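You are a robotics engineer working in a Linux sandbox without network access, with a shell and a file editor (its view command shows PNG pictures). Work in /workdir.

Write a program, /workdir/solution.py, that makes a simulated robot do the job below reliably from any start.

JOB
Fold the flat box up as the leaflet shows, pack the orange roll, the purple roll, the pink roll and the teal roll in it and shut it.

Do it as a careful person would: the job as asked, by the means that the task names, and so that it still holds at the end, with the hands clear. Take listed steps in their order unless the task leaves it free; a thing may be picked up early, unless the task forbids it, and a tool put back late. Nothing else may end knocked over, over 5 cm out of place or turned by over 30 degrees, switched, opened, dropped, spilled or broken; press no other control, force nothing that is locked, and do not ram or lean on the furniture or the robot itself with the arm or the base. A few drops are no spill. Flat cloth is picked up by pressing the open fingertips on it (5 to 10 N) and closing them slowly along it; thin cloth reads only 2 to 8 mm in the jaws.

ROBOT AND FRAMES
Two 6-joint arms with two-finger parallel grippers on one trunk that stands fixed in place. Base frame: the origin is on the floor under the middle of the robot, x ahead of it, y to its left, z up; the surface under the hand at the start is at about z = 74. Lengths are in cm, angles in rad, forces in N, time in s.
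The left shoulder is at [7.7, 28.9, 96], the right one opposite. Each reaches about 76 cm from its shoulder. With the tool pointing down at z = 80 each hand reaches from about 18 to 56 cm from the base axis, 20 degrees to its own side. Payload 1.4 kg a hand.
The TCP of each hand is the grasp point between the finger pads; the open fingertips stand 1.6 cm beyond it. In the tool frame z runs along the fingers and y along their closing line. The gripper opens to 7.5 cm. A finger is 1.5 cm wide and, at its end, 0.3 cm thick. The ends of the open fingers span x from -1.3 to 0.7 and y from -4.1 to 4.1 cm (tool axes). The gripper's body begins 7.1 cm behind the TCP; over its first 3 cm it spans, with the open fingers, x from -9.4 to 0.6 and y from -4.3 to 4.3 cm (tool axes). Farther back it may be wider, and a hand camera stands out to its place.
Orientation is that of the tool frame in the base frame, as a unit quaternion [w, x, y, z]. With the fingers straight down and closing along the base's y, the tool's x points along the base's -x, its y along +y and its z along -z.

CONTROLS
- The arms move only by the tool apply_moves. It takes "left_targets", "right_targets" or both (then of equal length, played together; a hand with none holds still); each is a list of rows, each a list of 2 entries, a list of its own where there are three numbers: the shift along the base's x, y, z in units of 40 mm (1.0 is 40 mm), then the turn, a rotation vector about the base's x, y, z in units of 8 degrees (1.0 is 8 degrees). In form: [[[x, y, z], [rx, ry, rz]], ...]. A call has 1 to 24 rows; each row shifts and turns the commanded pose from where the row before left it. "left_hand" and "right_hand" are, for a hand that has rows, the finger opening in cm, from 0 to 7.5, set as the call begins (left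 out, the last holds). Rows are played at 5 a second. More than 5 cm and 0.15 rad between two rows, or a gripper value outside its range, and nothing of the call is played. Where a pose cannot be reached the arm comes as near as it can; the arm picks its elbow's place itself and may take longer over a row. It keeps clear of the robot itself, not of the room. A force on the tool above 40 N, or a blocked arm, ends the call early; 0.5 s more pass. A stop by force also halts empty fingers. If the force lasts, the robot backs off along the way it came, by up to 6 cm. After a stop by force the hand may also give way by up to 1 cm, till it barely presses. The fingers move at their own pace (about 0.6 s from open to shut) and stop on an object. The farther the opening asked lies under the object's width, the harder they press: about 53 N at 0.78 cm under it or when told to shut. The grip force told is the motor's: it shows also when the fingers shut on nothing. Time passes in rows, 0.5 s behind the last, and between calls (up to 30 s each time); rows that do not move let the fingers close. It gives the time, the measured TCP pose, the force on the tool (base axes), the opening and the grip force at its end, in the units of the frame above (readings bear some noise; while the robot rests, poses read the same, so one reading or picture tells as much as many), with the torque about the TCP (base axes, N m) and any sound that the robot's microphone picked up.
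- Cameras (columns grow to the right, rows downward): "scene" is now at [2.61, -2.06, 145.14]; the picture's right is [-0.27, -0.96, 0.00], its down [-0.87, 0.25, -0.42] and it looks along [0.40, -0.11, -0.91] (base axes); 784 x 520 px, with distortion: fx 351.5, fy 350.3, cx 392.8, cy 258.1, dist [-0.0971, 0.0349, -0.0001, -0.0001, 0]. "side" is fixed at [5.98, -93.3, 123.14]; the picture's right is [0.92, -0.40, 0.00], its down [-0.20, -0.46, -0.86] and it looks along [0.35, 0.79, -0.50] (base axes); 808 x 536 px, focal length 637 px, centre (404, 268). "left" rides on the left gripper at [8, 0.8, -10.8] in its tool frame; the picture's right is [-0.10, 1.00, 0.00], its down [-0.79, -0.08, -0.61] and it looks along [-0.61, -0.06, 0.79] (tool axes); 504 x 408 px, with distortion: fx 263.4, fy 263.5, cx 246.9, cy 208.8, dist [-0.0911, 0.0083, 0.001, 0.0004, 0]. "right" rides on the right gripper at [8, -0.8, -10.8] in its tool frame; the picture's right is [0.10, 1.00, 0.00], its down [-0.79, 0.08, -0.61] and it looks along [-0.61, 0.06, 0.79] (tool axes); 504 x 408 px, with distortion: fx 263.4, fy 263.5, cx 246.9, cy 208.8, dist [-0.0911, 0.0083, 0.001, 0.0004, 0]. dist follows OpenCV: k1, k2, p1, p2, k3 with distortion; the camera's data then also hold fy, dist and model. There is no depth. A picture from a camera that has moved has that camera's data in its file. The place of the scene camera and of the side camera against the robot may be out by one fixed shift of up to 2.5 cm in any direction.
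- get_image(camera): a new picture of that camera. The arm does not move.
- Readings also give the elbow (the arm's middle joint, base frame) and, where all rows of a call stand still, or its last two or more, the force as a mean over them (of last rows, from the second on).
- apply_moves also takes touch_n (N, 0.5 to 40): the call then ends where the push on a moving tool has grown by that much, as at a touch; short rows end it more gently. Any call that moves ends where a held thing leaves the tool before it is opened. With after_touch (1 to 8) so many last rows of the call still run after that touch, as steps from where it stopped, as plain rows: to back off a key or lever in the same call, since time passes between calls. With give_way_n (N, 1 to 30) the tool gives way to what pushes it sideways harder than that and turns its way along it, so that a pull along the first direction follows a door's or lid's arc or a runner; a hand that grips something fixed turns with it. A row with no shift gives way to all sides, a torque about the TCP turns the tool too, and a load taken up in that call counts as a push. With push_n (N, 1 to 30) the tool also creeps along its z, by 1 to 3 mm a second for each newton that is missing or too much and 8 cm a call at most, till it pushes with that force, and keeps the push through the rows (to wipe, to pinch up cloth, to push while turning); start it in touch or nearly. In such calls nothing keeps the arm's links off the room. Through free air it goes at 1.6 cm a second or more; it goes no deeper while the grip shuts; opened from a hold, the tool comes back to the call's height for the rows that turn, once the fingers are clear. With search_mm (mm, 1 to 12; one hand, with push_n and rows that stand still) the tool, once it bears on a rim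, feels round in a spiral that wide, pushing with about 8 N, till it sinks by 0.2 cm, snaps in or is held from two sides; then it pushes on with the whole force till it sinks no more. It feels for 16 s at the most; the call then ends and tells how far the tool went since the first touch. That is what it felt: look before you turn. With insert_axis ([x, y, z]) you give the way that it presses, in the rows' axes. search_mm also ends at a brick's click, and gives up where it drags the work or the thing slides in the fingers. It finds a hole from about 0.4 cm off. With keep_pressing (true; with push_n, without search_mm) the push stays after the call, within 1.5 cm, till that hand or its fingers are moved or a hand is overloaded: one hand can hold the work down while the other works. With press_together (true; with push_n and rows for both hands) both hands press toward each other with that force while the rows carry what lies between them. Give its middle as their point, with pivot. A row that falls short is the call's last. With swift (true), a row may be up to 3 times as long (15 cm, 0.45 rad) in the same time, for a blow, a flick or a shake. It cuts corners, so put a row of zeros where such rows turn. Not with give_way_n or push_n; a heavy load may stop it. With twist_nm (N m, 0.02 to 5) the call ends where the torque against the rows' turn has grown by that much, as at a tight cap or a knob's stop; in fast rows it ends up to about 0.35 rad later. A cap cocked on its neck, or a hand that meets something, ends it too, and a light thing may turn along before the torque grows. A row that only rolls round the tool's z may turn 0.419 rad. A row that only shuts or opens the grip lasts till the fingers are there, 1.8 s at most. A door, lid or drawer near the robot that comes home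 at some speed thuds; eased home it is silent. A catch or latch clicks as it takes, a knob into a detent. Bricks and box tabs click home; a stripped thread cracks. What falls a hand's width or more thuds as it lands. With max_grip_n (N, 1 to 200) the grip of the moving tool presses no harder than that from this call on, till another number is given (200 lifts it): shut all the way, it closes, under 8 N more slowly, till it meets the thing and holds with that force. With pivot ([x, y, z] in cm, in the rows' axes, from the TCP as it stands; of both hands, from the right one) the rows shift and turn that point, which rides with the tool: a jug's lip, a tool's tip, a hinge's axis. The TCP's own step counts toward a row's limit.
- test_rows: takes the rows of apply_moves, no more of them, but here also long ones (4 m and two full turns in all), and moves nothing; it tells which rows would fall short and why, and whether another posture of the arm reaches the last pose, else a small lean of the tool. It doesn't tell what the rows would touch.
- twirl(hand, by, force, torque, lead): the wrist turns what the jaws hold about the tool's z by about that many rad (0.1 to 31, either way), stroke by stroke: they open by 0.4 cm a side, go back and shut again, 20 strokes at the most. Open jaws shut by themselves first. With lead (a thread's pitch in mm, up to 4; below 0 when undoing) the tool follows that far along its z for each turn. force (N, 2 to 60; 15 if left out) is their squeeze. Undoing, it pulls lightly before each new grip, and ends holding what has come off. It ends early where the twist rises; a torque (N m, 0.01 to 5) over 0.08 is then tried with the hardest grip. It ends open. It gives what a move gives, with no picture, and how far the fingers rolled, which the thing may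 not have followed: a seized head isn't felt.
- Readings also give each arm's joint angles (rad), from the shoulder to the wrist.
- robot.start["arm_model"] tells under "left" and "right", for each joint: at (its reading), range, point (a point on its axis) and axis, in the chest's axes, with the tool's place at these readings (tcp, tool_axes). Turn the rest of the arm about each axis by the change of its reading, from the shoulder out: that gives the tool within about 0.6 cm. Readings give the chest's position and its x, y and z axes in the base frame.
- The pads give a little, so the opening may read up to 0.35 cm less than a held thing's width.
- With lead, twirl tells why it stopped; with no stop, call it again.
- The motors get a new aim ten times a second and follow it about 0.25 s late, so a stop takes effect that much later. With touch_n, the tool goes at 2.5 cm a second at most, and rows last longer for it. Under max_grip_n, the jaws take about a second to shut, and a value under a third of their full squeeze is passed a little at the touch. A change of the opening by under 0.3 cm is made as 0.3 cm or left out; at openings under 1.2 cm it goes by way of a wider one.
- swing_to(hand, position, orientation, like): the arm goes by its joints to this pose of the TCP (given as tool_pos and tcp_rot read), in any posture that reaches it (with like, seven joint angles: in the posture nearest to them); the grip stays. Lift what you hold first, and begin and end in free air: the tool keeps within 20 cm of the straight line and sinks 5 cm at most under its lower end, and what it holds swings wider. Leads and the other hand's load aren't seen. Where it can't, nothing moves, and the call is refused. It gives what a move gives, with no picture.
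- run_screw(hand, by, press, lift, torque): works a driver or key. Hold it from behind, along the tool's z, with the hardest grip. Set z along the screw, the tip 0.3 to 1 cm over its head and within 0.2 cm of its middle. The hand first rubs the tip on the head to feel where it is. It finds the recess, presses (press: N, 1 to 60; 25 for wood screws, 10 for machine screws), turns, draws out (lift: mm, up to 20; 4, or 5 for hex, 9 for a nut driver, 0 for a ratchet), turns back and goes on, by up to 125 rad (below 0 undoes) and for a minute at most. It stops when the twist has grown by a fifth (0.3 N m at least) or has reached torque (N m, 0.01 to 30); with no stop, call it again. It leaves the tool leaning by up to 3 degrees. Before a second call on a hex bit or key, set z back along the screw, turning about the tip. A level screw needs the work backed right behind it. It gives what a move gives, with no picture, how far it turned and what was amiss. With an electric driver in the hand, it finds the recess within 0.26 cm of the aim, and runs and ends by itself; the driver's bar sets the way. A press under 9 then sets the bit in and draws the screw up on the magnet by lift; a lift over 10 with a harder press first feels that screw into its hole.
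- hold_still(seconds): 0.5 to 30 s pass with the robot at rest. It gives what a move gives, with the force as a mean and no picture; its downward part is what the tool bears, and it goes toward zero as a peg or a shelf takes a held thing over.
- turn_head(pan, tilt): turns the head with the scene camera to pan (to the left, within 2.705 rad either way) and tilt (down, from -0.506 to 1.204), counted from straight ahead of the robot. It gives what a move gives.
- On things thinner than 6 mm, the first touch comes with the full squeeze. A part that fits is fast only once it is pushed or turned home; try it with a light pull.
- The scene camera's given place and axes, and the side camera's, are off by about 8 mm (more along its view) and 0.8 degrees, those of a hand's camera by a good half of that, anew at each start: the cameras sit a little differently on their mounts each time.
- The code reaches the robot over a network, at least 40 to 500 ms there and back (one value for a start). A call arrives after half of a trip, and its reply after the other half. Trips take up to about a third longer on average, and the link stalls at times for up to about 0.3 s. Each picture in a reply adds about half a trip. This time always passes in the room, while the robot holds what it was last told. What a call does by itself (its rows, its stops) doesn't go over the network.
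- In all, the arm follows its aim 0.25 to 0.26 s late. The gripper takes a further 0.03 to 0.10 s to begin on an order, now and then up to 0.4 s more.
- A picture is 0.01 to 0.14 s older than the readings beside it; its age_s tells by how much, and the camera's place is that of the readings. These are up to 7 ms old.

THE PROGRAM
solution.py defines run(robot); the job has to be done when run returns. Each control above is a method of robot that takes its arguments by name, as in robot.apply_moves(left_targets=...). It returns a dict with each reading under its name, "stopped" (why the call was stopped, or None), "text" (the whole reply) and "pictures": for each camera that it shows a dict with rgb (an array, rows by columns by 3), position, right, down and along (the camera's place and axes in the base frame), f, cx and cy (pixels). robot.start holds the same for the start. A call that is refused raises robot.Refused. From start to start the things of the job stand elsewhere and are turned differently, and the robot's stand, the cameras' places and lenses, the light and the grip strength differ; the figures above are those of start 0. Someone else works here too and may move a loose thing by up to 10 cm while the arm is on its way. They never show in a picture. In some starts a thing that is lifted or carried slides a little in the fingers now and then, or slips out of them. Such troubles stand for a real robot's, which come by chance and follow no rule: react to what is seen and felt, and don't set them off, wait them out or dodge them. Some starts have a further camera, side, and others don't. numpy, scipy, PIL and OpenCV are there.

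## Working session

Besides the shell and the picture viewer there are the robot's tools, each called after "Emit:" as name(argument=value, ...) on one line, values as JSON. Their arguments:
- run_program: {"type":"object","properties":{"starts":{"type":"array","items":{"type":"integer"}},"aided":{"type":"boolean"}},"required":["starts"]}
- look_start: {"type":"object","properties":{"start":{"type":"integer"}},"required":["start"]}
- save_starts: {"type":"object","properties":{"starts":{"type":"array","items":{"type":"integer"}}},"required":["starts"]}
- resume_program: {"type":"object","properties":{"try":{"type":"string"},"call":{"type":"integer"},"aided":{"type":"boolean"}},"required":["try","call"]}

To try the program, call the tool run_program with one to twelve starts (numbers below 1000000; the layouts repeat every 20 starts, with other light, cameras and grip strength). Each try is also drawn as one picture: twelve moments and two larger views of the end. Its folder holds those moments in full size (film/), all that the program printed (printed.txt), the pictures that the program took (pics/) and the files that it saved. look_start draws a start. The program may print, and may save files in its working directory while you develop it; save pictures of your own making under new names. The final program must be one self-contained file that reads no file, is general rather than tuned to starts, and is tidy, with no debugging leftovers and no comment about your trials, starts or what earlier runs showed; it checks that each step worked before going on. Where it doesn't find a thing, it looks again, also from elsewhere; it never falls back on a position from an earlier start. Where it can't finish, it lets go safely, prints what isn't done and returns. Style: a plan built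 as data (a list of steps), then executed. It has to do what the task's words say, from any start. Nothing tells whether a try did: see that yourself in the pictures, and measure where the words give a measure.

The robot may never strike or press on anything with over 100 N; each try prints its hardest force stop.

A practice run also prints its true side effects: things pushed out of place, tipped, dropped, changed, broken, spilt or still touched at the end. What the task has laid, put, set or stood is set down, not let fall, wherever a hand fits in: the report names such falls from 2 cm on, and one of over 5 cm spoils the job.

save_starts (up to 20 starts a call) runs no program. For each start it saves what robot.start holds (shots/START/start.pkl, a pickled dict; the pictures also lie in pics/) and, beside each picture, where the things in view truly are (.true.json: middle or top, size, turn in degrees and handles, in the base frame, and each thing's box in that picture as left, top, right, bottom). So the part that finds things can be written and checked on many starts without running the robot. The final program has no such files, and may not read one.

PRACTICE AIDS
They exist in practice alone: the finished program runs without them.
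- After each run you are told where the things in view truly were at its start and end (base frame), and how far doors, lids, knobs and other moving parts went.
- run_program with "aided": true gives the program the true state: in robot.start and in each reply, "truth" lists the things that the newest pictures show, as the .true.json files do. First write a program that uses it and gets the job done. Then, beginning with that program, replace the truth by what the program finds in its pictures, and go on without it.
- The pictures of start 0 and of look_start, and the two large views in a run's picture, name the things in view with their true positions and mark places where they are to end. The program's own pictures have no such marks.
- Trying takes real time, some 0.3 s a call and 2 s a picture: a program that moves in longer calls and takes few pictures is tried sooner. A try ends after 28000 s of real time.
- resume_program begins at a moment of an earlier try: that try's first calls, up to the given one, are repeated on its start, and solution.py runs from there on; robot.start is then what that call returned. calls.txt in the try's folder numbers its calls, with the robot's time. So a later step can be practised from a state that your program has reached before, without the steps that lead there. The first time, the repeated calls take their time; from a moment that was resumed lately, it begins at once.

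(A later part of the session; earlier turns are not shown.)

```bash
cd /workdir && cat src/c_robot.py
```

```text
# ---------------------------------------------------------------- moving the arms

STIFFNESS = vec(8000, 8000, 8000, 1000, 1000, 1000)        # of the motors, N cm / rad
FLEX = vec(2, 2, 3, 10, 10, 10) * 1e-5                     # of what the motors do not read, rad / N cm
STICTION = vec(.005, -.003, .016, .0115, .014, .012)       # how far friction lets a joint trail, rad
STICTION_BY_REACH = vec(0, .00065, 0, 0, 0, 0)             # more of it for each cm that the wrist is out
MOST_GIVE, MOST_LEAD = .42, 12                              # an arm that trails by much more counts as blocked, rad and cm
SAG = vec(0, .0025, .005, 0, 0, 0)
PLATFORM = vec(-40, -42, 79), vec(16.6, 42, 86)             # corners of the plate that carries the arms
LEFTMOST = 48                                              # the arms keep to the right of this
TRAY_REACH, TRAY_TOP = 6.4, TABLE + 1.2                    # how far the tray may reach round each roll on it
SURE_TABLE = 25                                            # the table's edge may be hidden; it is nearer than this
PARKED = {"left": vec(.2, -.3, .4, .9, 0, 0), "right": vec(-1, -.3, .4, .9, 0, 0)}
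ERRORS = {"left": slice(3, 9), "right": slice(9, 15), "scene": slice(15, 21)}


class Stopped(Failed):
    """The robot ended a move early."""


def wrench(force, lever=(0, 0, 0)):
    """A force that acts at lever from the TCP."""
    return np.r_[force, np.cross(lever, force)]


def block_distance(points, low, high):
    return np.linalg.norm(np.maximum(np.maximum(low - points, points - high), 0), axis=-1)


def cylinder_distance(points, middle, radius, top):
    out = np.linalg.norm(points[..., :2] - middle, axis=-1) - radius
    return np.hypot(np.maximum(out, 0), np.maximum(points[..., 2] - top, 0))


def leaflet_distance(points, foot, facing):
    offsets = points - foot
    beyond = [offsets @ (cos(30) * facing + sin(30) * UP), np.abs(offsets @ np.cross(UP, facing)) - 23, offsets[..., 2] - 32]
    return np.linalg.norm(np.maximum(beyond, 0), axis=0)


class Arm(Linkage):
    """One arm. Its true joints are the read ones plus an offset that the hand camera measures."""

    def __init__(self, name, start):
        points = np.array(start["arm_model"][name]["point"]) @ np.array(start["chest axes"]) + start["chest position"]
        super().__init__(vec(*points[0, :2], points[1, 2]))
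        self.name = name
        self.offset = np.zeros(6)
        self.mounts = []
        self.unsure = False
        self.read(start)
        self.accept()
        (p, R), view = self.reading, View(start["pictures"][name])
        self.camera = R.T @ (view.eye - p), R.T @ view.R
        self.first_view = view

    def read(self, reply):
        w, *xyz = reply[self.name + "_tcp_rot"]
        self.reading = vec(*reply[self.name + "_tool_pos"]), Rotation.from_quat([*xyz, w]).as_matrix()
        self.felt = vec(*reply[self.name + "_force"], *np.multiply(reply[self.name + "_torque"], 100))
        self.opening = reply[self.name + "_opening"]
        self.squeeze = reply[self.name + "_finger_force"]

    def accept(self):
        """Take the measured pose as the commanded one, as the robot does after a stop."""
        self.told = self.reading
        self.aim = self.joints(*self.reading)
        self.slack, self.trim, self.load = np.zeros((3, 6))

    @property
    def q(self):
        q = self.joints(*self.reading) + self.offset
        torque = self.jacobian(q).T @ self.felt
        friction = 1.15 * self.stiction(q) * STIFFNESS
        return q + FLEX * (torque - np.clip(torque, -friction, friction))

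    @property
    def now(self):
        return self.pose(self.q)

    @property
    def goal(self):
        return self.aim + self.offset

    def tip_error(self):
        """How far the fingertips are from where they were sent."""
        (p, R), (goal, axes) = self.now, self.pose(self.goal)
        return p - goal + TIP * (R - axes)[:, 2]

    def pinches(self):
        return .08 < self.opening < .9

    def stiction(self, q):
        return STICTION + STICTION_BY_REACH * max(np.linalg.norm((self.frames(q)[0][4] - self.base)[:2]), 8)

    def margin(self, q, spare=STRETCHED):
        """How far joints are from their limits; negative where they cannot be reached."""
        q = q - self.offset
        return np.minimum(q - LOWEST - spare, HIGHEST - q).min(-1)

    def raised(self, q, by):
        """Joints that have the hand higher up, its fingers swung outward where the reach asks for it."""
        p, R = self.pose(q)
        options = [self.joints(p + UP * by, turn(np.cross(p - self.base, UP) / 45, lean) @ R) for lean in (0, 6, 15, 30, 50)]
        return next((o for o in options if self.margin(o) > .02), q)

    def give(self, q, load):
        """How far the joints yield to a load that the hand exerts."""
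        places, axes, p, _ = self.frames(q)
        return (np.cross(axes, p[..., None, :] - places) @ load[:3] + axes @ load[3:]) * (1 / STIFFNESS + FLEX)

    def lead(self, q, load):
        """How far the hand has to be sent beyond its place to exert a load."""
        return np.linalg.norm(self.jacobian(q)[:3] @ self.give(q, load))

    def command(self, q, load):
        """The pose to command so that the arm, for all its friction, gets to joints q and exerts load there."""
        aim = q - self.offset
        self.slack = np.clip(self.slack + 400 * (aim - self.aim), -1, 1)
        self.aim, self.load = aim, load
        lead = self.give(q, load) + self.slack * self.stiction(q)
        lead /= max(1, np.abs(lead).max() / MOST_GIVE, np.linalg.norm(self.jacobian(q)[:3] @ lead) / MOST_LEAD)
        ahead = aim + lead - SAG + self.trim
        self.told = self.pose(np.clip(ahead, LOWEST + .004, HIGHEST - .004))
        return self.told


class Robot:
    """The two arms, and what is known of the things round them."""

    def __init__(self, api):
        self.api = api
        self.arms = {name: Arm(name, api.start) for name in HANDS}
        self.box = None
        self.found_at = 0
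        self.leaflet = None
        self.bracing = None
        self.carrying = None
        self.rolls = {}
        self.tray = []
        self.packed = set()
        self.clicks = 0
        self.scene_error = np.zeros(6)
        self.doubt = np.diag(np.r_[np.zeros(15), 1.5, 1.5, 1.5, .012, .012, .012] ** 2)
        for name, arm in self.arms.items():
            J = arm.jacobian(arm.q)[:3]
            self.doubt[ERRORS[name], ERRORS[name]] = np.linalg.inv(np.diag(np.radians([1.5, 3, 3, 4, 2.5, 2.5]) ** -2) + J.T @ J)

    def take(self, reply):
        for arm in self.arms.values():
            arm.read(reply)
        self.clicks += str(reply.get("heard")).count("click")
        return reply

    def play(self, paths, grips=None, loads=None, squeeze=None, wait=0, again=2):
        """Play joint paths, one row a point. A hand's load grows to the given one over the first rows."""
        count = max(map(len, paths.values())) + wait
        poses = {}
        for name, path in paths.items():
            arm = self.arms[name]
            if arm.margin(np.array(path), 0).min() < -.05:
                raise Failed(f"the {name} arm cannot reach there")
        for name, path in paths.items():
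            arm = self.arms[name]
            before, after = arm.load, (loads or {}).get(name, np.zeros(6))
            shares = np.minimum(1, np.arange(1, count + 1) / min(4, count))[:, None]
            ramp = after if np.ndim(after) == 2 else before + (after - before) * shares
            poses[name] = [arm.told] + [arm.command(path[min(i, len(path) - 1)], ramp[min(i, len(ramp) - 1)])
                                        for i in range(count)]
        rows = {name: [] for name in paths}
        for i in range(count):
            steps = {name: (p[i + 1][0] - p[i][0], rotation_vector(p[i + 1][1] @ p[i][1].T)) for name, p in poses.items()}
            parts = 1 + int(max(max(np.linalg.norm(a) / 4.5, np.linalg.norm(b) / .14) for a, b in steps.values()))
            for name, (a, b) in steps.items():
                rows[name] += [[list(a / 4 / parts), list(np.degrees(b) / 8 / parts)]] * parts
        options = {name + "_hand": float(np.clip(width, 0, 7.5)) for name, width in (grips or {}).items()}
        if squeeze:
            options["max_grip_n"] = squeeze
        beyond = max(np.linalg.norm(arm.told[0] - arm.pose(arm.aim)[0]) for arm in map(self.arms.get, paths))
        size = 24 if beyond < 7.5 else 2
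        for i in range(0, max(map(len, rows.values())), size):
            reply = self.take(self.api.apply_moves(**{n + "_targets": r[i:i + size] for n, r in rows.items()}, **options))
            options = {}
            trouble = reply["stopped"] or next((f"{k}: {v}" for k, v in reply.items() if "out of reach" in k), None)
            if trouble:
                break
        else:
            return reply
        jolt = "force on the tool" in trouble and all(np.linalg.norm(self.arms[name].felt[:3]) < 12 for name in paths)
        self.recover(trouble, bool(reply["stopped"]), paths)
        if not again or not (jolt or "left the tool" in trouble):
            raise Stopped(trouble)
        rest = {name: path[np.abs(np.array(path) - self.arms[name].q).sum(1).argmin():] for name, path in paths.items()}
        return self.play(rest, grips, loads, squeeze, wait, again - 1)

    def recover(self, trouble, both, paths):
        """Take up the commands again after a stop, and with them the press of a hand that held the box."""
        holder = self.bracing if both and self.bracing and self.bracing.name not in paths else None
        hold = holder and (holder.goal, holder.load)
        for name, arm in self.arms.items():
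            if both or name in paths or name in trouble:
                arm.accept()
                arm.unsure |= "reach" in trouble
        for share in (.5, 1) if holder else ():
            self.play({holder.name: [hold[0]]}, loads={holder.name: share * hold[1]}, wait=2)

    def move(self, arm, *poses, step=1.5, swing=5, grip=None, load=None, **options):
        """Move one hand through poses on straight lines, by step cm or swing degrees a row at most."""
        path, last = [], arm.pose(arm.goal)
        for pose in poses or [last]:
            angle = np.degrees(np.linalg.norm(rotation_vector(pose[1] @ last[1].T)))
            count = max(1, int(np.ceil(max(np.linalg.norm(pose[0] - last[0]) / step, angle / swing))))
            path += [arm.joints(*between(last, pose, (i + 1) / count)) for i in range(count)]
            last = pose
        return self.play({arm.name: path}, None if grip is None else {arm.name: grip},
                         None if load is None else {arm.name: load}, **options)

    def settle(self, arm, within=.12, tries=4, most=.03):
        """Trim the command until the hand is where it was sent."""
        for _ in range(tries):
            error = arm.goal - arm.q
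            effects = arm.jacobian(arm.q, arm.now[0] + TIP * arm.now[1][:, 2]) * error * vec(1, 1, 1, 8, 8, 8)[:, None]
            if np.linalg.norm(effects.sum(1)) < within:
                return
            wrong = np.linalg.norm(effects, axis=0) > within / 2
            arm.trim = np.clip(arm.trim + error * (wrong & (arm.slack * np.sign(error) > .9)), -most, most)
            arm.slack = np.where(wrong, np.sign(error), arm.slack)
            self.move(arm, load=arm.load, wait=1)

    def land(self, arm, pose, gap=.6):
        """Lower the hand in short steps until it touches; how much higher than pose it does."""
        self.move(arm, lifted(pose, gap), step=.5, wait=1)
        for height in np.arange(gap, -2.5, -.3):
            p, R = arm.now
            above = (p - pose[0] + TIP * (R - pose[1])[:, 2])[2]
            if arm.felt[2] > 5.5 or above > height + .85:
                return above
            self.move(arm, lifted(pose, height - .3), wait=1)
        raise Failed("the fingers found nothing to stand on")

    def rise(self, arm, by=5):
        self.play({arm.name: [arm.raised(arm.goal, height) for height in np.linspace(0, by, int(by) + 1)[1:]]})

    def other(self, arm):
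        return self.arms["left" if arm.name == "right" else "right"]

    def clearance(self, arm, q, opening, box=None, touching=(), other=True, press=0, graze=1):
        """How far the arm stays from everything at joints q. The fingers may be on the panels named in touching."""
        centres, radii = arm.balls(q, opening)
        soft = centres[..., 2:] - TABLE
        if box or self.box:
            soft = np.concatenate([soft, (box or self.box).distances(centres)], -1)
        if touching:
            soft[..., :2 * len(FINGER_BALLS), :] += np.where(np.isin(["base"] + NAMES, ["base", *touching]), np.inf, graze)
        soft = soft.min(-1)
        as_told = arm.balls(q - arm.offset + arm.give(q, wrench(-1.2 * press * UP)), opening)[0]
        gaps = [soft, block_distance(centres, *PLATFORM) - .5, block_distance(as_told, *PLATFORM) - .5]
        own = np.linalg.norm(centres[..., None, :] - centres[..., None, UPPER_BALLS, :], axis=-1).min(-1) - 6.5
        own[..., UPPER_BALLS.start:UPPER_BALLS.stop + 7] = np.inf
        gaps += [own, LEFTMOST - centres[..., 1]]
        if self.leaflet:
            gaps.append(leaflet_distance(centres, *self.leaflet))
        if "rolls" not in touching:
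            gaps += [cylinder_distance(centres, place, TRAY_REACH - .8, TRAY_TOP) for place in self.tray]
        for place in self.rolls.values():
            gaps.append(cylinder_distance(centres, place, ROLL_RADIUS + .8 * ("rolls" not in touching), ROLL_FLOOR + ROLL_HEIGHT))
            gaps[-1][..., :2 * len(FINGER_BALLS)] += np.inf if "rolls" in touching else 0
        if other is not False:
            partner = self.other(arm)
            joints, width = (partner.goal[None], partner.opening) if other is True else (other, WIDE)
            places, sizes = partner.balls(joints, width)
            places, sizes = places.reshape(-1, 3), np.tile(sizes, len(places))
            squares = (centres ** 2).sum(-1)[..., None] + (places ** 2).sum(-1) - 2 * centres @ places.T
            gaps.append((np.sqrt(np.maximum(squares, 0)) - sizes).min(-1) - 2.7)
        return (np.min(gaps, 0) - radii).min(-1)

    def travel(self, arm, pose, grip=None):
        """Go to a pose through free air, round whatever is in the way."""
        start, end = arm.goal, arm.joints(*pose)
        if arm.margin(end, 0) < -.03:
            raise Failed(f"the {arm.name} arm cannot reach there")
        width = max(arm.opening, grip or 0)

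        def line(*stops):
            return np.concatenate([np.linspace(a, b, 2 + int(np.abs((b - a) * vec(55, 45, 40, 30, 28, 22)).max() / 2.5))[1:]
                                   for a, b in zip(stops, stops[1:])])

        raised = arm.raised
        ends = self.clearance(arm, np.array([start, end]), width)
        routes = [()] + [(raised(start, a), raised(end, b)) for a, b in ((4, 4), (9, 9), (3, 14), (14, 3), (18, 18))]
        random = np.random.default_rng(0)
        for _ in range(150):
            via = np.clip(raised((start + end) / 2, 8) + random.normal(0, .4, 6), LOWEST + .1, HIGHEST - .1)
            routes.append((raised(start, random.uniform(0, 14)), via, raised(end, random.uniform(0, 14))))
        best = -np.inf, None
        for route in routes:
            path = line(start, *route, end)
            steps = np.arange(1, len(path) + 1)
            wanted = np.minimum(2.5, np.minimum(ends[0] - .2 + .2 * steps, ends[1] - .4 + .2 * steps[::-1]))
            spare = (self.clearance(arm, path, width) - wanted).min()
            best = max(best, (spare, path), key=lambda pair: pair[0])
            if spare >= 0:
                break
        if best[0] < -1.5:
            raise Failed(f"no free way for the {arm.name} hand")
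        arm.trim = np.zeros(6)
        self.play({arm.name: best[1]}, None if grip is None else {arm.name: grip}, wait=2)
        if arm.unsure:
            *xyz, w = Rotation.from_matrix(arm.told[1]).as_quat()
            self.take(self.api.swing_to(hand=arm.name, position=list(arm.told[0]), orientation=[w, *xyz]))
            arm.unsure = False

    def park(self, arm):
        self.travel(arm, arm.pose(PARKED[arm.name]), WIDE)

    def make_way(self, arm, poses):
        """Park the other hand if it is near any of these poses."""
        partner = self.other(arm)
        q = arm.joints(np.array([p for p, _ in poses]), np.array([R for _, R in poses]))
        centres = [each.balls(joints, WIDE)[0].reshape(-1, 3) for each, joints in ((arm, q), (partner, partner.goal))]
        if np.linalg.norm(centres[0][:, None] - centres[1], axis=-1).min() < 18:
            self.park(partner)

    # ------------------------------------------------------------ looking

    def view(self, camera):
        """A new picture. A hand camera's pose is corrected by all that is known of its arm."""
        view = View(self.api.get_image(camera=camera)["pictures"][camera])
        if camera in self.arms:
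            arm = self.arms[camera]
            place, axes = arm.camera
            arm.reading = placed(view.eye, view.R @ axes.T, place)
            if len(arm.mounts) < 5 and (arm.opening > 5 or not arm.mounts):
                arm.mounts.append(mount_shift(view, arm.reading, arm.opening))
            p, R = arm.now
            view.eye, view.R = p + R @ (place + np.median(arm.mounts, 0)), R @ axes
        else:
            view.shift(self.scene_error)
        balls = [[part[:-4 if name == camera else None] for part in arm.balls(arm.q, arm.opening)]
                 for name, arm in self.arms.items()]
        view.balls = np.vstack([b[0] for b in balls]), np.concatenate([b[1] for b in balls]) + .1
        return view

    def look(self, camera, ranges=None, slid=.6, guesses=None, view=None):
        """Measure the box with a camera, and with it that camera's own errors. Returns the view, placed against the box.

        ranges gives for each crease in doubt the span that its angle may lie in, slid is how far the box may have moved,
        and guesses are boxes to choose from.
        """
        view, ranges, arm = view or self.view(camera), ranges or {}, self.arms.get(camera)
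        tries = []
        for box in guesses or [self.box]:
            link = np.zeros((6, 21))
            link[:, :3] = -np.array([[*X, 0, 0, 0], [*Y, 0, 0, 0], np.radians([*np.cross(UP, view.eye - box.origin), *UP])]).T
            link[:, ERRORS[camera]] = arm.jacobian(arm.q, view.eye) if arm else np.eye(6)
            loose = {name: 3.0 for name in NAMES[1:] if arm and box.angles[name] and name not in ranges}
            for far in (slid, 2.5 + slid):
                doubt = self.doubt + np.diag(np.r_[far, far, 3 * far, np.zeros(18)] ** 2)
                prior = link @ doubt @ link.T + np.diag(vec(.15, .15, .15, .007, .007, .007) ** 2)
                fit = best_fit(view, box, prior, loose, ranges)
                tries.append((fit.score - 8 * (far > slid), box, link, fit, doubt, prior))
                if fit.agree > .8 * fit.count:
                    break
        _, box, link, fit, doubt, prior = max(tries, key=lambda each: each[0])
        looked(self, camera, fit, tries)
        if not fit.good:
            raise Failed("the box is not seen where it should be")
        gain = doubt @ link.T @ np.linalg.inv(prior)
        change = gain @ fit.change
        self.doubt = doubt - gain @ (prior - fit.spread) @ gain.T
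        for name, each in self.arms.items():
            each.offset = each.offset + change[ERRORS[name]]
        self.scene_error = self.scene_error + change[ERRORS["scene"]]
        self.box = Box(box.place + change[:3], {**box.angles, **{name: fit.box.angles[name] for name in ranges}})
        fit.view.eye, fit.view.R = carried((fit.view.eye, fit.view.R), box, self.box, "base")
        return fit.view
```

```bash
cd /workdir && cat src/f_twist.py src/b_vision.py
```

```text
# ---------------------------------------------------------------- folding a raised panel, with the other hand holding the box

BRACING = [(tool(turn(UP, heading) @ X, roll, lean), np.hypot(roll, lean))
           for heading in range(0, 360, 30) for roll in (0, 15, -15, 30, -30, 45, -45) for lean in (0, 20, -20, -40)]


def pinched(box, name, point, way, flip, back=0):
    """The hand with its fingertips round a point of a panel, pointing along way (both as on the flat blank)."""
    R = box.turns[NAMES.index(name)] @ np.c_[np.cross(UP * flip, way), UP * flip, way]
    return placed(box.on(name, point), R, (0, 0, TIP + back))


def brace_pose(robot, arm, spots, partner, press=5, later=()):
    """A pose that presses the shut fingers on one of these spots; None if there is none.

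    It keeps clear of the other arm at the joints partner, and also serves with the box as it is to be later.
    """
    if robot.bracing is arm and not later and robot.clearance(arm, arm.goal, 0, touching=NAMES, other=partner) > 0:
        return arm.pose(arm.goal)
    box = robot.box
    tips = [box.at((*spot, 2 * HALF)[:3]) for spot in spots]
    poses = [placed(tip, R) for tip in tips for R, _ in BRACING]
    p, R = (np.array(part) for part in zip(*poses))
    q = np.array([arm.joints(*pose) for pose in [(p, R), (p + 5 * UP, R)] + [carried((p, R), box, each, "base") for each in later]])
    reach, upright = np.minimum(arm.margin(q).min(0) * 10 - .6, 2), np.tile([1.5 - slant / 50 for _, slant in BRACING], len(tips))
    reach[np.min([arm.pose(joints)[0][:, 0] for joints in q], 0) < SURE_TABLE] = 0
    flat = [name for name, R, gap in zip(NAMES, box.turns, box.distances(tips[0])) if R[2, 2] > cos(15) or gap < 1.5]
    best = 0, None
    for i in np.argsort(-reach - upright):
        if reach[i] > 0 and reach[i] + upright[i] > best[0]:
            room = min(reach[i], robot.clearance(arm, q[:2, i], 0, None, flat, partner, press, -.5).min(),
                       *(robot.clearance(arm, joints, 0, each, flat, False, press, .3) for joints, each in zip(q[2:, i], later)))
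            best = max(best, ((room > 0) * (room + upright[i]), poses[i]), key=lambda pair: pair[0])
    return best[1]


def brace(robot, arm, pose, press=5, slant=0):
    """Hold the box down with one hand."""
    if robot.bracing is arm and np.allclose(pose[0], arm.pose(arm.goal)[0]):
        return
    let_go(robot)
    note("brace", arm.name, ((pose[0] + TIP * pose[1][:, 2] - robot.box.origin) @ robot.box.R).round(1), (pose[1][:, 2] @ robot.box.R).round(1))
    robot.make_way(arm, [pose, lifted(pose, 6)])
    robot.travel(arm, lifted(pose, 5), 0)
    pose = lifted(pose, robot.land(arm, pose))
    for force in np.r_[np.arange(7, press - 2, 7), press + vec(0, 3, 6, 9)]:
        robot.move(arm, pose, load=wrench((slant - UP) * force, TIP * pose[1][:, 2]), wait=2)
        if force >= press and (arm.felt[2] > .75 * press or np.linalg.norm(arm.told[0] - pose[0]) > 7.8):
            break
    robot.bracing = arm


def let_go(robot):
    arm, robot.bracing = robot.bracing, None
    if arm:
        robot.move(arm, wait=4)
        robot.rise(arm)


def ear_grips(name):
    """Ways to pinch an ear near its end (point, way, flip), each with the angle at which the inner finger meets the side."""
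    side, end = np.sign(PANELS[name][1])
    out, depth = 4.05 if end > 0 else 3.65, 1.75
    for slant in (0, -12, 12, -25, -35):
        way = vec(-side * cos(slant), end * sin(slant), 0)
        for flip in (1, -1):
            edge_slant = slant + 45 * (np.cross(UP * flip, way)[1] * end > 0)
            room = out - .55 - depth * np.tan(np.radians(edge_slant))
            yield (vec(side * (12.07 - depth), end * (8.3 + out), 0), way, flip), min(180 - np.degrees(np.arctan2(.9, room)), 165)


def on_ear(box, name, grip, angle, back=None):
    """The hand that holds an ear at an angle; with back, it is astride the ear as that stands, so far above it."""
    pose = pinched(box.folded({PANELS[name][0]: 90, name: angle}), name, *grip)
    return pose if back is None else placed(box.on(name, grip[0]), pose[1], (0, 0, TIP + back))


def plan_ear(robot, name):
    box, wall, side = robot.box, PANELS[name][0], np.sign(PANELS[name][1][0])
    rest = box.angles[name]

    def span(arm, grip, most):
        angles = np.arange(most, rest - 1, -7.)[::-1]
        q = joints_of(arm, [on_ear(box, name, grip, a) for a in angles] + [on_ear(box, name, grip, a, 6) for a in angles[:5]])
        room = np.minimum(arm.margin(q) * 10 - .6, robot.clearance(arm, q, 3, None, [name, wall], False) - .5)
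        for first in np.flatnonzero(np.minimum(room[:5], room[len(angles):]) > 0)[:1]:
            angles = angles[first:first + np.argmax(np.r_[room[first:len(angles)], -1] < 0)]
            if springs_back_to(angles[-1]) > max(rest + 2, 70):
                yield angles[-1] - first - 4 * abs(grip[1][1]) - 3 * (robot.bracing is arm), arm, grip, angles

    spots = [(-6 * side, 15.5), (0, 15.5), (-6 * side, 11), (-5 * side, -5), (-5 * side, -18)]
    options = [option for arm in robot.arms.values() for grip, most in ear_grips(name) for option in span(arm, grip, most)]
    for _, arm, grip, angles in sorted(options, key=lambda option: -option[0])[:8]:
        poses = [on_ear(box, name, grip, angles[0], 6), lifted(on_ear(box, name, grip, 90), 4)]
        hold = brace_pose(robot, robot.other(arm), spots, joints_of(arm, poses + [on_ear(box, name, grip, a) for a in angles[::-3]]))
        if hold is not None:
            return (angles[-1] - 125) / (32 if "back" in name else 22), (arm, grip, angles, hold)
    return 0, None


def fold_ear(robot, name):
    """Pinch an ear from above and turn it until it nearly lies on its side wall; it springs back to about a right angle."""
    arm, grip, angles, hold = planned(robot, plan_ear, name)

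    def pose(angle, back=None):
        return on_ear(robot.box, name, grip, angle, back)

    note("ear", name, arm.name, *grip, angles[[0, -1]])
    brace(robot, robot.other(arm), hold)
    robot.travel(arm, pose(angles[0], 6), 5.5)
    robot.look(arm.name)
    robot.move(arm, pose(angles[0], 3), step=1, wait=1)
    robot.settle(arm, .25)
    robot.move(arm, pose(angles[0], 0), step=.7, wait=1)
    robot.move(arm, pose(angles[0]), step=.5, grip=0, squeeze=200, wait=4)
    if not arm.pinches():
        raise Failed(f"the fingers missed the {name}")
    axis, done = robot.box.folded({PANELS[name][0]: 90}).crease(name)[1], 1
    while done < len(angles) and arm.felt[3:] @ -axis < 25:
        stop = max(min(done + 7, len(angles) - 3), done + 1)
        robot.move(arm, *map(pose, angles[done:stop]), swing=8, load=np.r_[0, 0, 0, 4 * axis], wait=1)
        done = stop
    rest = max(robot.box.angles[name], springs_back_to(angles[done - 1]))
    robot.box = robot.box.folded({name: rest})
    robot.move(arm, *map(pose, np.linspace(angles[done - 1], rest, 11)), pose(rest, 0), swing=8, wait=1)
    robot.move(arm, grip=3, wait=3)
    robot.move(arm, pose(rest, 3.5), step=1.2)


# ---------------------------------------------------------------- pictures

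def sample(image, pixels):
    """The image's values at pixels, which have two leading axes."""
    pixels = np.asarray(pixels, np.float32)
    return cv2.remap(image, pixels[..., 0], pixels[..., 1], cv2.INTER_LINEAR, borderMode=cv2.BORDER_REPLICATE)


class View:
    """A picture with its camera. Balls stand for the arms in it."""

    def __init__(self, picture):
        self.rgb = np.asarray(picture["rgb"])
        self.eye = np.array(picture["position"], float)
        self.R = Rotation.from_matrix(np.array([picture[k] for k in ("right", "down", "along")]).T).as_matrix()
        self.focal = vec(picture["f"], picture.get("fy", picture["f"]))
        self.centre = vec(picture["cx"], picture["cy"])
        self.lens = np.array(picture.get("dist", [0] * 5), float)
        self.size = np.array(self.rgb.shape[1::-1])
        self.balls = np.zeros((0, 3)), np.zeros(0)
        smooth = cv2.GaussianBlur(self.rgb.astype(np.float32), (0, 0), .7)
        self.brown, self.light = smooth[..., 0] - smooth[..., 2], smooth.mean(-1)

    def shift(self, change):
        self.eye = self.eye + change[:3]
        self.R = cv2.Rodrigues(np.array(change[3:6]))[0] @ self.R

    def project(self, points):
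        q = (points - self.eye) @ self.R
        u = q[..., :2] / np.maximum(q[..., 2:], 1e-3)
        u = u * np.minimum(1, 1.7 / (np.linalg.norm(u, axis=-1, keepdims=True) + 1e-9))
        r = (u * u).sum(-1, keepdims=True)
        k1, k2, p1, p2, k3 = self.lens
        tilt = vec(p2, p1)
        return (u * (1 + r * (k1 + r * (k2 + r * k3)) + 2 * (u @ tilt)[..., None]) + r * tilt) * self.focal + self.centre

    def on_plane(self, pixels, z):
        K = np.array([[self.focal[0], 0, self.centre[0]], [0, self.focal[1], self.centre[1]], [0, 0, 1]])
        u = cv2.undistortPointsIter(np.array(pixels, float).reshape(-1, 1, 2), K, self.lens, None, None, (3, 30, 1e-7))
        rays = np.c_[u[:, 0], np.ones(len(u))] @ self.R.T
        return self.eye + rays * ((z - self.eye[2]) / rays[:, 2:])

    def sees(self, points, border=5):
        """Whether points are in the picture and not behind an arm."""
        pixels = self.project(points)
        rays, centres = unit(points - self.eye), self.balls[0] - self.eye
        along = rays @ centres.T
        hidden = ((centres ** 2).sum(1) - along ** 2 < self.balls[1] ** 2) & (along > 0)
        hidden &= along - self.balls[1] < np.linalg.norm(points - self.eye, axis=1)[:, None]
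        return (pixels > border).all(1) & (pixels < self.size - border - 1).all(1) & ~hidden.any(1)


# The outline of a finger as its camera sees it: x, distance beyond the pad, z (tool axes).
FINGER_BACK = np.array([(.55, .07, 1.56), (.55, .28, 1.56), (.55, .75, -1.1), (.55, 2.34, -4.9)])
FINGER_PAD = np.array([(.3, .07, 1.8), (-.7, .07, 1.73), (-1.4, .07, 1.07), (-4.2, .07, -3.07)])


def mount_shift(view, pose, opening):
    """How far a hand camera sits off its told place (tool axes), found from the fingers' outline."""
    points, tangents = [], []
    for side in (-1, 1):
        for line, way in ((FINGER_BACK, 1), (FINGER_PAD, -1)):
            line = (line + [0, opening / 2, 0]) * [1, side, 1]
            for a, b in zip(line, line[1:]):
                count = int(np.clip(np.linalg.norm(b - a) * 6, 2, 14))
                points += [a + (b - a) * (i + .5) / count for i in range(count)]
                tangents += [unit(b - a) * way * side] * count
    p, R = pose
    points, tangents = np.array(points) @ R.T + p, np.array(tangents) @ R.T
    normals = unit(view.project(points + .05 * tangents) - view.project(points))[:, ::-1] * [1, -1]
    light = np.log(view.light + 40)
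    best = np.zeros(3)
    for step, count, width in ((.17, 10, 3), (.05, 4, 1.5), (.02, 3, 1.2)):
        shifts = best + np.stack(np.meshgrid(*[np.arange(-count, count + 1) * step] * 3), -1).reshape(-1, 3)
        pixels = view.project(points - (shifts @ R.T)[:, None])
        rise = sample(light, pixels + normals * width) - sample(light, pixels - normals * width)
        best = shifts[np.clip(rise, -.2, .4).mean(1).argmax()]
    steps = np.arange(-3, 3.1, .25)
    for _ in range(2):
        pixels = view.project(points - R @ best)
        rise = np.maximum(np.diff(sample(view.light, pixels[:, None] + normals[:, None] * steps[:, None])), 1e-3) ** 2
        offsets = (rise * (steps[1:] - .125)).sum(1) / rise.sum(1)
        J = ((view.project(points - R @ best - .01 * R.T[:, None]) - pixels) * normals).sum(-1).T / .01
        weight = 1 / (1 + (offsets / .7) ** 2)
        best = best + np.linalg.solve((J.T * weight) @ J, (J.T * weight) @ offsets)
    return best


def card_edges(view, box, names=NAMES):
    """Points where the card's brown should end in the picture, the pixel ways out of it, and their panels."""
    pick = np.isin(EDGE_OWNERS, [NAMES.index(n) for n in names])
    owners = EDGE_OWNERS[pick]
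    points = np.einsum("nij,nj->ni", box.turns[owners], EDGE_POINTS[pick]) + box.shifts[owners]
    tangents = np.einsum("nij,nj->ni", box.turns[owners], EDGE_TANGENTS[pick])
    seen = view.sees(points)
    points, tangents, owners = points[seen], tangents[seen], owners[seen]
    depth = np.linalg.norm(points - view.eye, axis=1)
    across = unit(np.cross(tangents, points - view.eye)) * (depth / view.focal[0])[:, None]
    kinds, depths = box.cast(view.eye, unit(np.concatenate([points + k * across for k in (-1.6, -.3, .3, 1.6)]) - view.eye))
    face, depths = (kinds == 2).reshape(4, -1), depths.reshape(4, -1)
    good = (face[0] == face[1]) & (face[2] == face[3]) & (face[1] != face[2]) & (depths[1:3].min(0) > depth - .5)
    across *= np.where(face[0], 1, -1)[:, None]
    along = unit(view.project(points + .05 * tangents) - view.project(points))
    normals = along[:, ::-1] * [1, -1]
    normals *= np.sign(((view.project(points + across) - view.project(points)) * normals).sum(1))[:, None]
    return points[good], normals[good], owners[good]


def brown_drop(view, pixels, normals, width=1.5):
    """How sharply the brown ends at pixels; about 0.3 at a clear edge."""
    inside, outside = pixels - normals * width, pixels + normals * width
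    return (sample(view.brown, inside) - sample(view.brown, outside)) / (sample(view.light, inside) + 15)


def edge_offsets(view, points, normals, reach):
    """How many pixels from each point the brown really ends, and whether it does."""
    steps = np.arange(-reach, reach + .1, .5)
    pixels = view.project(points)[:, None] + normals[:, None] * steps[:, None]
    drop = brown_drop(view, pixels, normals[:, None])
    best = (np.minimum(drop, .25) + .2 * drop - .08 * (steps / reach) ** 2).argmax(1)
    weight = np.exp(-.5 * ((steps - steps[best, None]) / 1.2) ** 2) * np.maximum(drop, 1e-3) ** 3
    return (weight * steps).sum(1) / weight.sum(1), drop[np.arange(len(best)), best] > .07


def edge_score(view, box, names, slack=1.5):
    """Evidence for these panels' being as the box has them: edges found count for it, missing ones against."""
    points, normals, _ = card_edges(view, box, names)
    if not len(points):
        return 0.0
    pixels = view.project(points)[:, None] + normals[:, None] * vec(-slack, 0, slack)[:, None]
    drop = (brown_drop(view, pixels, normals[:, None]) * [.8, 1, .8]).max(1)
    return float((np.clip(drop, 0, .2) / .2 - .3).sum())


class Fit:
    """A camera's pose against the box, and some creases, fitted to the card's edges.

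    prior is the covariance of the camera's shift and turn; creases gives each free crease's spread.
    """

    def __init__(self, view, box, prior, creases, reaches, start=np.zeros(6), names=NAMES):
        self.view = view = copy.copy(view)
        view.shift(start)
        known = np.diag(np.r_[np.zeros(6), [1 / spread ** 2 for spread in creases.values()]])
        known[:6, :6] = np.linalg.inv(prior)
        total, information, self.agree, self.count = np.r_[start, np.zeros(len(creases))], known, 0, 0
        for reach in reaches:
            points, normals, owners = card_edges(view, box, names)
            if len(points) < 8:
                break
            offsets, found = edge_offsets(view, points, normals, reach)
            motions = [-axis + 0 * points for axis in np.eye(3)] + [-np.cross(axis, points - view.eye) for axis in np.eye(3)]
            for name in creases:
                middle, axis = box.crease(name)
                moved = np.isin(owners, [NAMES.index(n) for n in family(name)])
                motions.append(np.cross(axis, points - middle) * moved[:, None] * np.radians(1))
            J = ((view.project(points + 1e-4 * np.array(motions)) - view.project(points)) * normals).sum(-1).T / 1e-4
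            change = np.zeros(len(total))
            for scale in np.geomspace(reach, max(.7, reach / 6), 6):
                weight = found / (1 + ((offsets - J @ change) / scale) ** 2) ** 2 / (2.5 * scale) ** 2
                information = (J.T * weight) @ J + known
                change = np.linalg.solve(information, (J.T * weight) @ offsets - known @ total)
            total += change
            view.shift(change)
            box = box.folded({n: box.angles[n] + d for n, d in zip(creases, change[6:])})
            self.agree, self.count = int((found & (np.abs(offsets - J @ change) < 1.5)).sum()), len(points)
        self.box, self.change, spread = box, total[:6], np.linalg.inv(information)
        self.spread, self.spreads = spread[:6, :6], dict(zip(creases, np.sqrt(np.diag(spread)[6:])))
        self.score = edge_score(view, box, NAMES, 1) - self.change @ known[:6, :6] @ self.change

    @property
    def good(self):
        return self.agree >= max(30, .5 * self.count)


def best_fit(view, box, prior, loose, ranges):
    """The best of several fits. loose gives the spread of creases that are about known, ranges the span of the rest."""
    pixels = view.focal[0] * np.sqrt(np.trace(prior[:3, :3]) / np.sum((view.eye - box.origin) ** 2) + np.trace(prior[3:, 3:]))
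    reaches = [r for r in (40, 30, 20, 14, 9) if r < 2 * pixels] + [6, 4, 3]
    unsure = {n for name in ranges for n in family(name)}
    starts = [np.zeros(6)]
    if pixels > 12:
        starts += list(np.random.default_rng(0).multivariate_normal(np.zeros(6), prior, 5 if pixels < 35 else 14))
    sure = [n for n in NAMES if n not in unsure]
    fits = [Fit(view, box, prior, loose, reaches, start, names) for start in starts for names in ([sure, NAMES] if ranges else [sure])]
    best = max(fits, key=lambda fit: fit.score)
    free = {**loose, **{name: 8.0 for name in ranges}}
    for name in list(ranges) * min(2, len(ranges)):
        seed, angles = best, np.arange(ranges[name][0], ranges[name][1] + 1, 2.0)
        scores = np.array([edge_score(seed.view, seed.box.folded({name: a}), family(name)) for a in angles])
        peaks = [i for i in np.argsort(-scores) if scores[i] >= scores[max(0, i - 3):i + 4].max()]
        fits = [Fit(view, seed.box.folded({name: angles[i]}), prior, free, (6, 4, 3), seed.change) for i in peaks[:4]]
        best = max(fits, key=lambda fit: fit.score)
    return best
```

```bash
cd /workdir && for f in runs/09[0-9]_start*/notes.txt runs/10*_start*/notes.txt; do awk -v f=$f '/^raise /{r=$0} /done .*fw.*wt/{d=$0} /^roll left/{getline a; if(a~/^brace/) getline a; if(a~/HEARD|STOP/) {getline b; a=a" ; "b}; split(f,p,"/"); print p[2], "|", r, "|", $0, "|", substr(a,1,120); print "      pre:", substr(d,1,80)}' $f; done 2>/dev/null | head -60; awk '$1>=739 && $1<=771 || /^#/ && p {print} $1>=739{p=1} $1>771{exit}' runs/106_start11/log.txt | sed -E 's/ T[-0-9,]+//g' | cut -c1-170
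```

```text
099_start0 | raise left -1.5 -30 1 25 1.9 | roll left 0 -30 1 | STOP 534 stopped in row 2 (left hand): the held thing left the tool; the commanded pose is now the measured one ; STOP 5
      pre: 510 done 270s fw30/23 wt46/50 iw9/13 B37,-22,-12 d0.6,-0.3,0.0
099_start0 | raise left -1.5 -30 1 25 1.9 | roll left 0 -20 1 | 607 rolled fs88/89 ns88/89 fw89/89 wt80/89 iw99/89 B38,-17,-11 d0.2,0.1,0.7
      pre: 510 done 270s fw30/23 wt46/50 iw9/13 B37,-22,-12 d0.6,-0.3,0.0
099_start18 | raise left 0 -20 1 30 1.3 | roll left 0 -10 1 | STOP 513 stopped in row 2 (left hand): the held thing left the tool; the commanded pose is now the measured one ; STOP 5
      pre: 490 done 197s fw22/23 wt41/53 iw10/8 B37,-16,-6 d-0.9,-1.2,-1.8
099_start4 | raise left -3 -20 1 30 1.5 | roll left 0 -20 1 | FAILED the box is not seen where it should be
      pre: 1755 done 1919s fw15/23 wt50/53 iw2/9 B39,-15,-8 d0.8,0.6,0.2
106_start11 | raise left 1.5 -30 1 20 1.0 | roll left 0 -30 1 | FAILED the inner wall does not go down
      pre: 739 done 458s fw32/23 wt35/47 iw8/6 B33,-23,-27 d1.8,0.8,1.0
106_start11 | raise left 1.5 -30 1 20 1.0 | roll left 0 -30 1 | STOP 802 stopped in row 2 (right hand): the force on the tool passed its limit at 40 N (the readings are from after the 
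      pre: 739 done 458s fw32/23 wt35/47 iw8/6 B33,-23,-27 d1.8,0.8,1.0
106_start14 | raise left 3 -30 1 20 1.0 | roll left -1.5 -20 1 | HEARD 496 click, click ; 502 rolled fs88/89 ns88/89 ffe90/89 fw89/89 wt80/89 iw99/89 B37,-20,-16 d0.3,0.9,0.8
      pre: 469 done 182s fw23/23 wt51/47 iw1/6 B37,-20,-16 d0.9,0.4,0.1
739 raise_front:1497 L5 e0.3,-0.1,0.2 r0,-1,0 F-1,-1,-1 o4.0g0 | 
# 739 done 458s fw32/23 wt35/47 iw8/6 B33,-23,-27 d1.8,0.8,1.0
# == 11 roll the inner wall in and lock its tabs call 739
# roll left 0 -30 1
740 travel:878 L10 e0.1,0.1,0.1 r0,0,0 F1,0,2 o7.4g0 | 
# look left 140/209 -0.6,0.6,-0.1 0.3,0.4,0.5 [82, 81]
742 roll_front:1531 L8 e-0.1,0.1,0.1 r0,1,0 F-3,1,2 o7.4g0 | 
# [ 47.    3.  -49.    7.4  -4.   20. ] 0 0
743 go:1542 L5 e-0.3,-0.2,-0.5 r1,1,-1 F3,2,-3 o7.4g1 | fw44
# [ 66.    3.  -54.    7.4  -5.   20. ] 0 0
744 go:1542 L3 e-0.3,0.3,-1.0 r2,1,0 F0,4,-1 o7.4g2 | fw55
# [ 85.    2.9 -58.    7.4  -5.5  20. ] 0 0
745 go:1542 L3 e-0.2,0.9,-1.2 r3,2,1 F-1,8,1 o7.4g2 | fs78 fw65
# [ 85.    2.9 -58.    7.4  -5.5  20. ] 0.9 0
746 go:1542 L2 e-0.2,0.8,-1.1 r2,2,1 F-1,8,1 o7.4g2 | ffe83 fw68
# [ 85.    2.9 -58.    7.4  -5.5  20. ] 1.7 0
747 go:1542 L2 e-0.1,0.8,-1.1 r2,2,1 F0,9,0 o7.4g3 | fw71
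# [ 88.    2.7 -66.    6.6  -4.   14. ] 2 0
748 go:1542 L3 e0.3,0.4,-0.1 r1,0,1 F1,8,1 o6.7g1 | ffe98 nfe102 fw92 wt34 B32.9,-23.4,-26.0
# [ 88.    2.7 -66.    6.6  -4.   14. ] 2 0
749 go:1542 L2 e0.3,0.3,-0.1 r1,0,1 F0,7,3 o6.7g2 | 
# [ 89.    2.7 -66.    5.8  -4.   14. ] 2 0
750 go:1542 L2 e0.3,0.3,0.1 r0,0,1 F-2,8,3 o5.8g1 | ffe101 nfe108
# [ 90.    2.7 -66.    5.   -4.   14. ] 2 0
751 go:1542 L2 e0.1,0.2,0.1 r0,0,0 F-3,7,2 o5.0g2 | ffe104 nfe112 fw93
# [ 90.    2.7 -64.    4.3  -4.   14. ] 2 0
752 go:1542 L2 e0.5,0.3,0.5 r0,-1,0 F0,9,-2 o4.3g2 | fs77 ns80 ffe106 nfe115
# [ 90.    2.7 -52.    3.7  -3.   12. ] 2 0
753 go:1542 L4 e0.7,0.2,0.9 r-1,-2,0 F-1,8,-1 o3.8g2 | ffe109 nfe120 wt36
# [ 90.    2.7 -52.    3.7  -3.   12. ] 2 2.5
754 go:1542 L2 e0.7,0.2,0.9 r-1,-1,0 F0,7,2 o3.8g1 | 
# [ 89.    2.7 -38.    3.5  -2.   12. ] 2 5.0
755 go:1542 L5 e0.6,0.1,0.5 r-1,-1,0 F1,5,2 o3.5g1 | ffe113 nfe124 fw95 wt54 iw14
# [ 89.    2.7 -38.    3.5  -2.   12. ] 2 6.5
756 go:1542 L2 e0.7,0.1,0.5 r0,-1,0 F1,4,4 o3.5g0 | nfe123 wt55
# [ 88.    2.7 -26.    3.4  -1.   12. ] 2 8.0
757 go:1542 L4 e0.6,0.2,1.0 r-2,0,0 F-5,8,12 o3.4g0 d8/0.20/0.09 | fs78 ffe116 nfe126 iw19
# [ 88.    2.7 -26.    3.4  -1.   12. ] 2 10.5
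758 go:1542 L2 e1.0,0.1,1.4 r-2,-1,0 F-2,7,15 o3.5g0 d10/0.26/0.11 | ns79 ffe117 nfe124 wt57
# [ 88.    2.7 -16.    3.2   0.   10. ] 2 13.0
759 go:1542 L2 e1.0,0.1,1.9 r-6,0,0 F-4,9,18 o3.1g0 d12/0.35/0.18 | fs80 nfe119 wt58 iw21
760 go:1542 L2 e1.0,0.1,1.9 r-2,0,1 F-5,9,19 o3.1g0 d12/0.31/0.14 | ffe118
# [ 88.    2.7 -16.    3.2   0.   10. ] 2 15.5
761 go:1542 L2 e1.0,0.1,1.9 r-2,-1,1 F-4,7,18 o3.1g0 d12/0.32/0.13 | fs81 ns80 wt60
# [88.   2.2 -5.   3.   0.   8. ] 2 18.0
762 go:1542 L2 e1.3,-0.1,3.3 r-7,-1,0 F-4,8,23 o3.1g0 d13/0.35/0.19 | ffe119 nfe120 iw23
763 go:1542 L2 e1.3,-0.1,3.3 r-3,-1,1 F-5,8,24 o3.1g0 d13/0.31/0.16 | fs82 ns82 wt61 iw24
# [88.   2.2 -5.   3.   0.   8. ] 2 20.5
764 go:1542 L2 e1.4,-0.3,3.5 r-3,-2,1 F-2,5,23 o3.1g0 d13/0.31/0.15 | fw94
# [88.   2.2 -5.   3.   0.   8. ] 2 22
765 go:1542 L2 e1.5,-0.1,3.4 r-3,-2,1 F-2,6,23 o3.1g0 d13/0.31/0.15 | fs83 ns82 wt63
# [88.   2.2 -5.   3.   0.   8. ] 2 22
766 go:1542 L2 e1.5,-0.1,3.4 r-3,-2,1 F-1,6,23 o3.1g0 d13/0.31/0.15 | nfe121 wt64
# [88.   2.2 -5.   3.   0.   8. ] 2 22
767 go:1542 L2 e1.4,-0.1,3.3 r-2,-2,1 F-2,6,22 o3.1g0 d13/0.31/0.15 | ns83 ffe120
# [88.   2.2 -5.   3.   0.   8. ] 2 22
768 go:1542 L2 e1.4,-0.1,3.3 r-2,-2,1 F-2,6,22 o3.1g0 d13/0.31/0.15 | fs84 wt65
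# [88.   2.2 -5.   3.   0.   8. ] 2 22
769 go:1542 L2 e1.4,-0.2,3.3 r-2,-2,1 F-2,5,22 o3.1g0 d13/0.31/0.15 | fw93
# [88.   2.2 -5.   3.   0.   8. ] 2 22
770 go:1542 L2 e1.4,-0.1,3.3 r-2,-2,1 F-2,6,22 o3.1g0 d13/0.31/0.15 | wt66
# [88.   2.2 -5.   3.   0.   8. ] 2 22
771 go:1542 L2 e1.4,-0.1,3.2 r-2,-2,1 F-2,5,22 o3.1g0 d13/0.31/0.15 | ns84
# FAILED the inner wall does not go down
# 771 failed fs84/88 ns84/92 ffe120/84 nfe122/91 fw92/50 wt66/50 iw25/40 B33,-24,-26 d1.2,1.2,2.3
```

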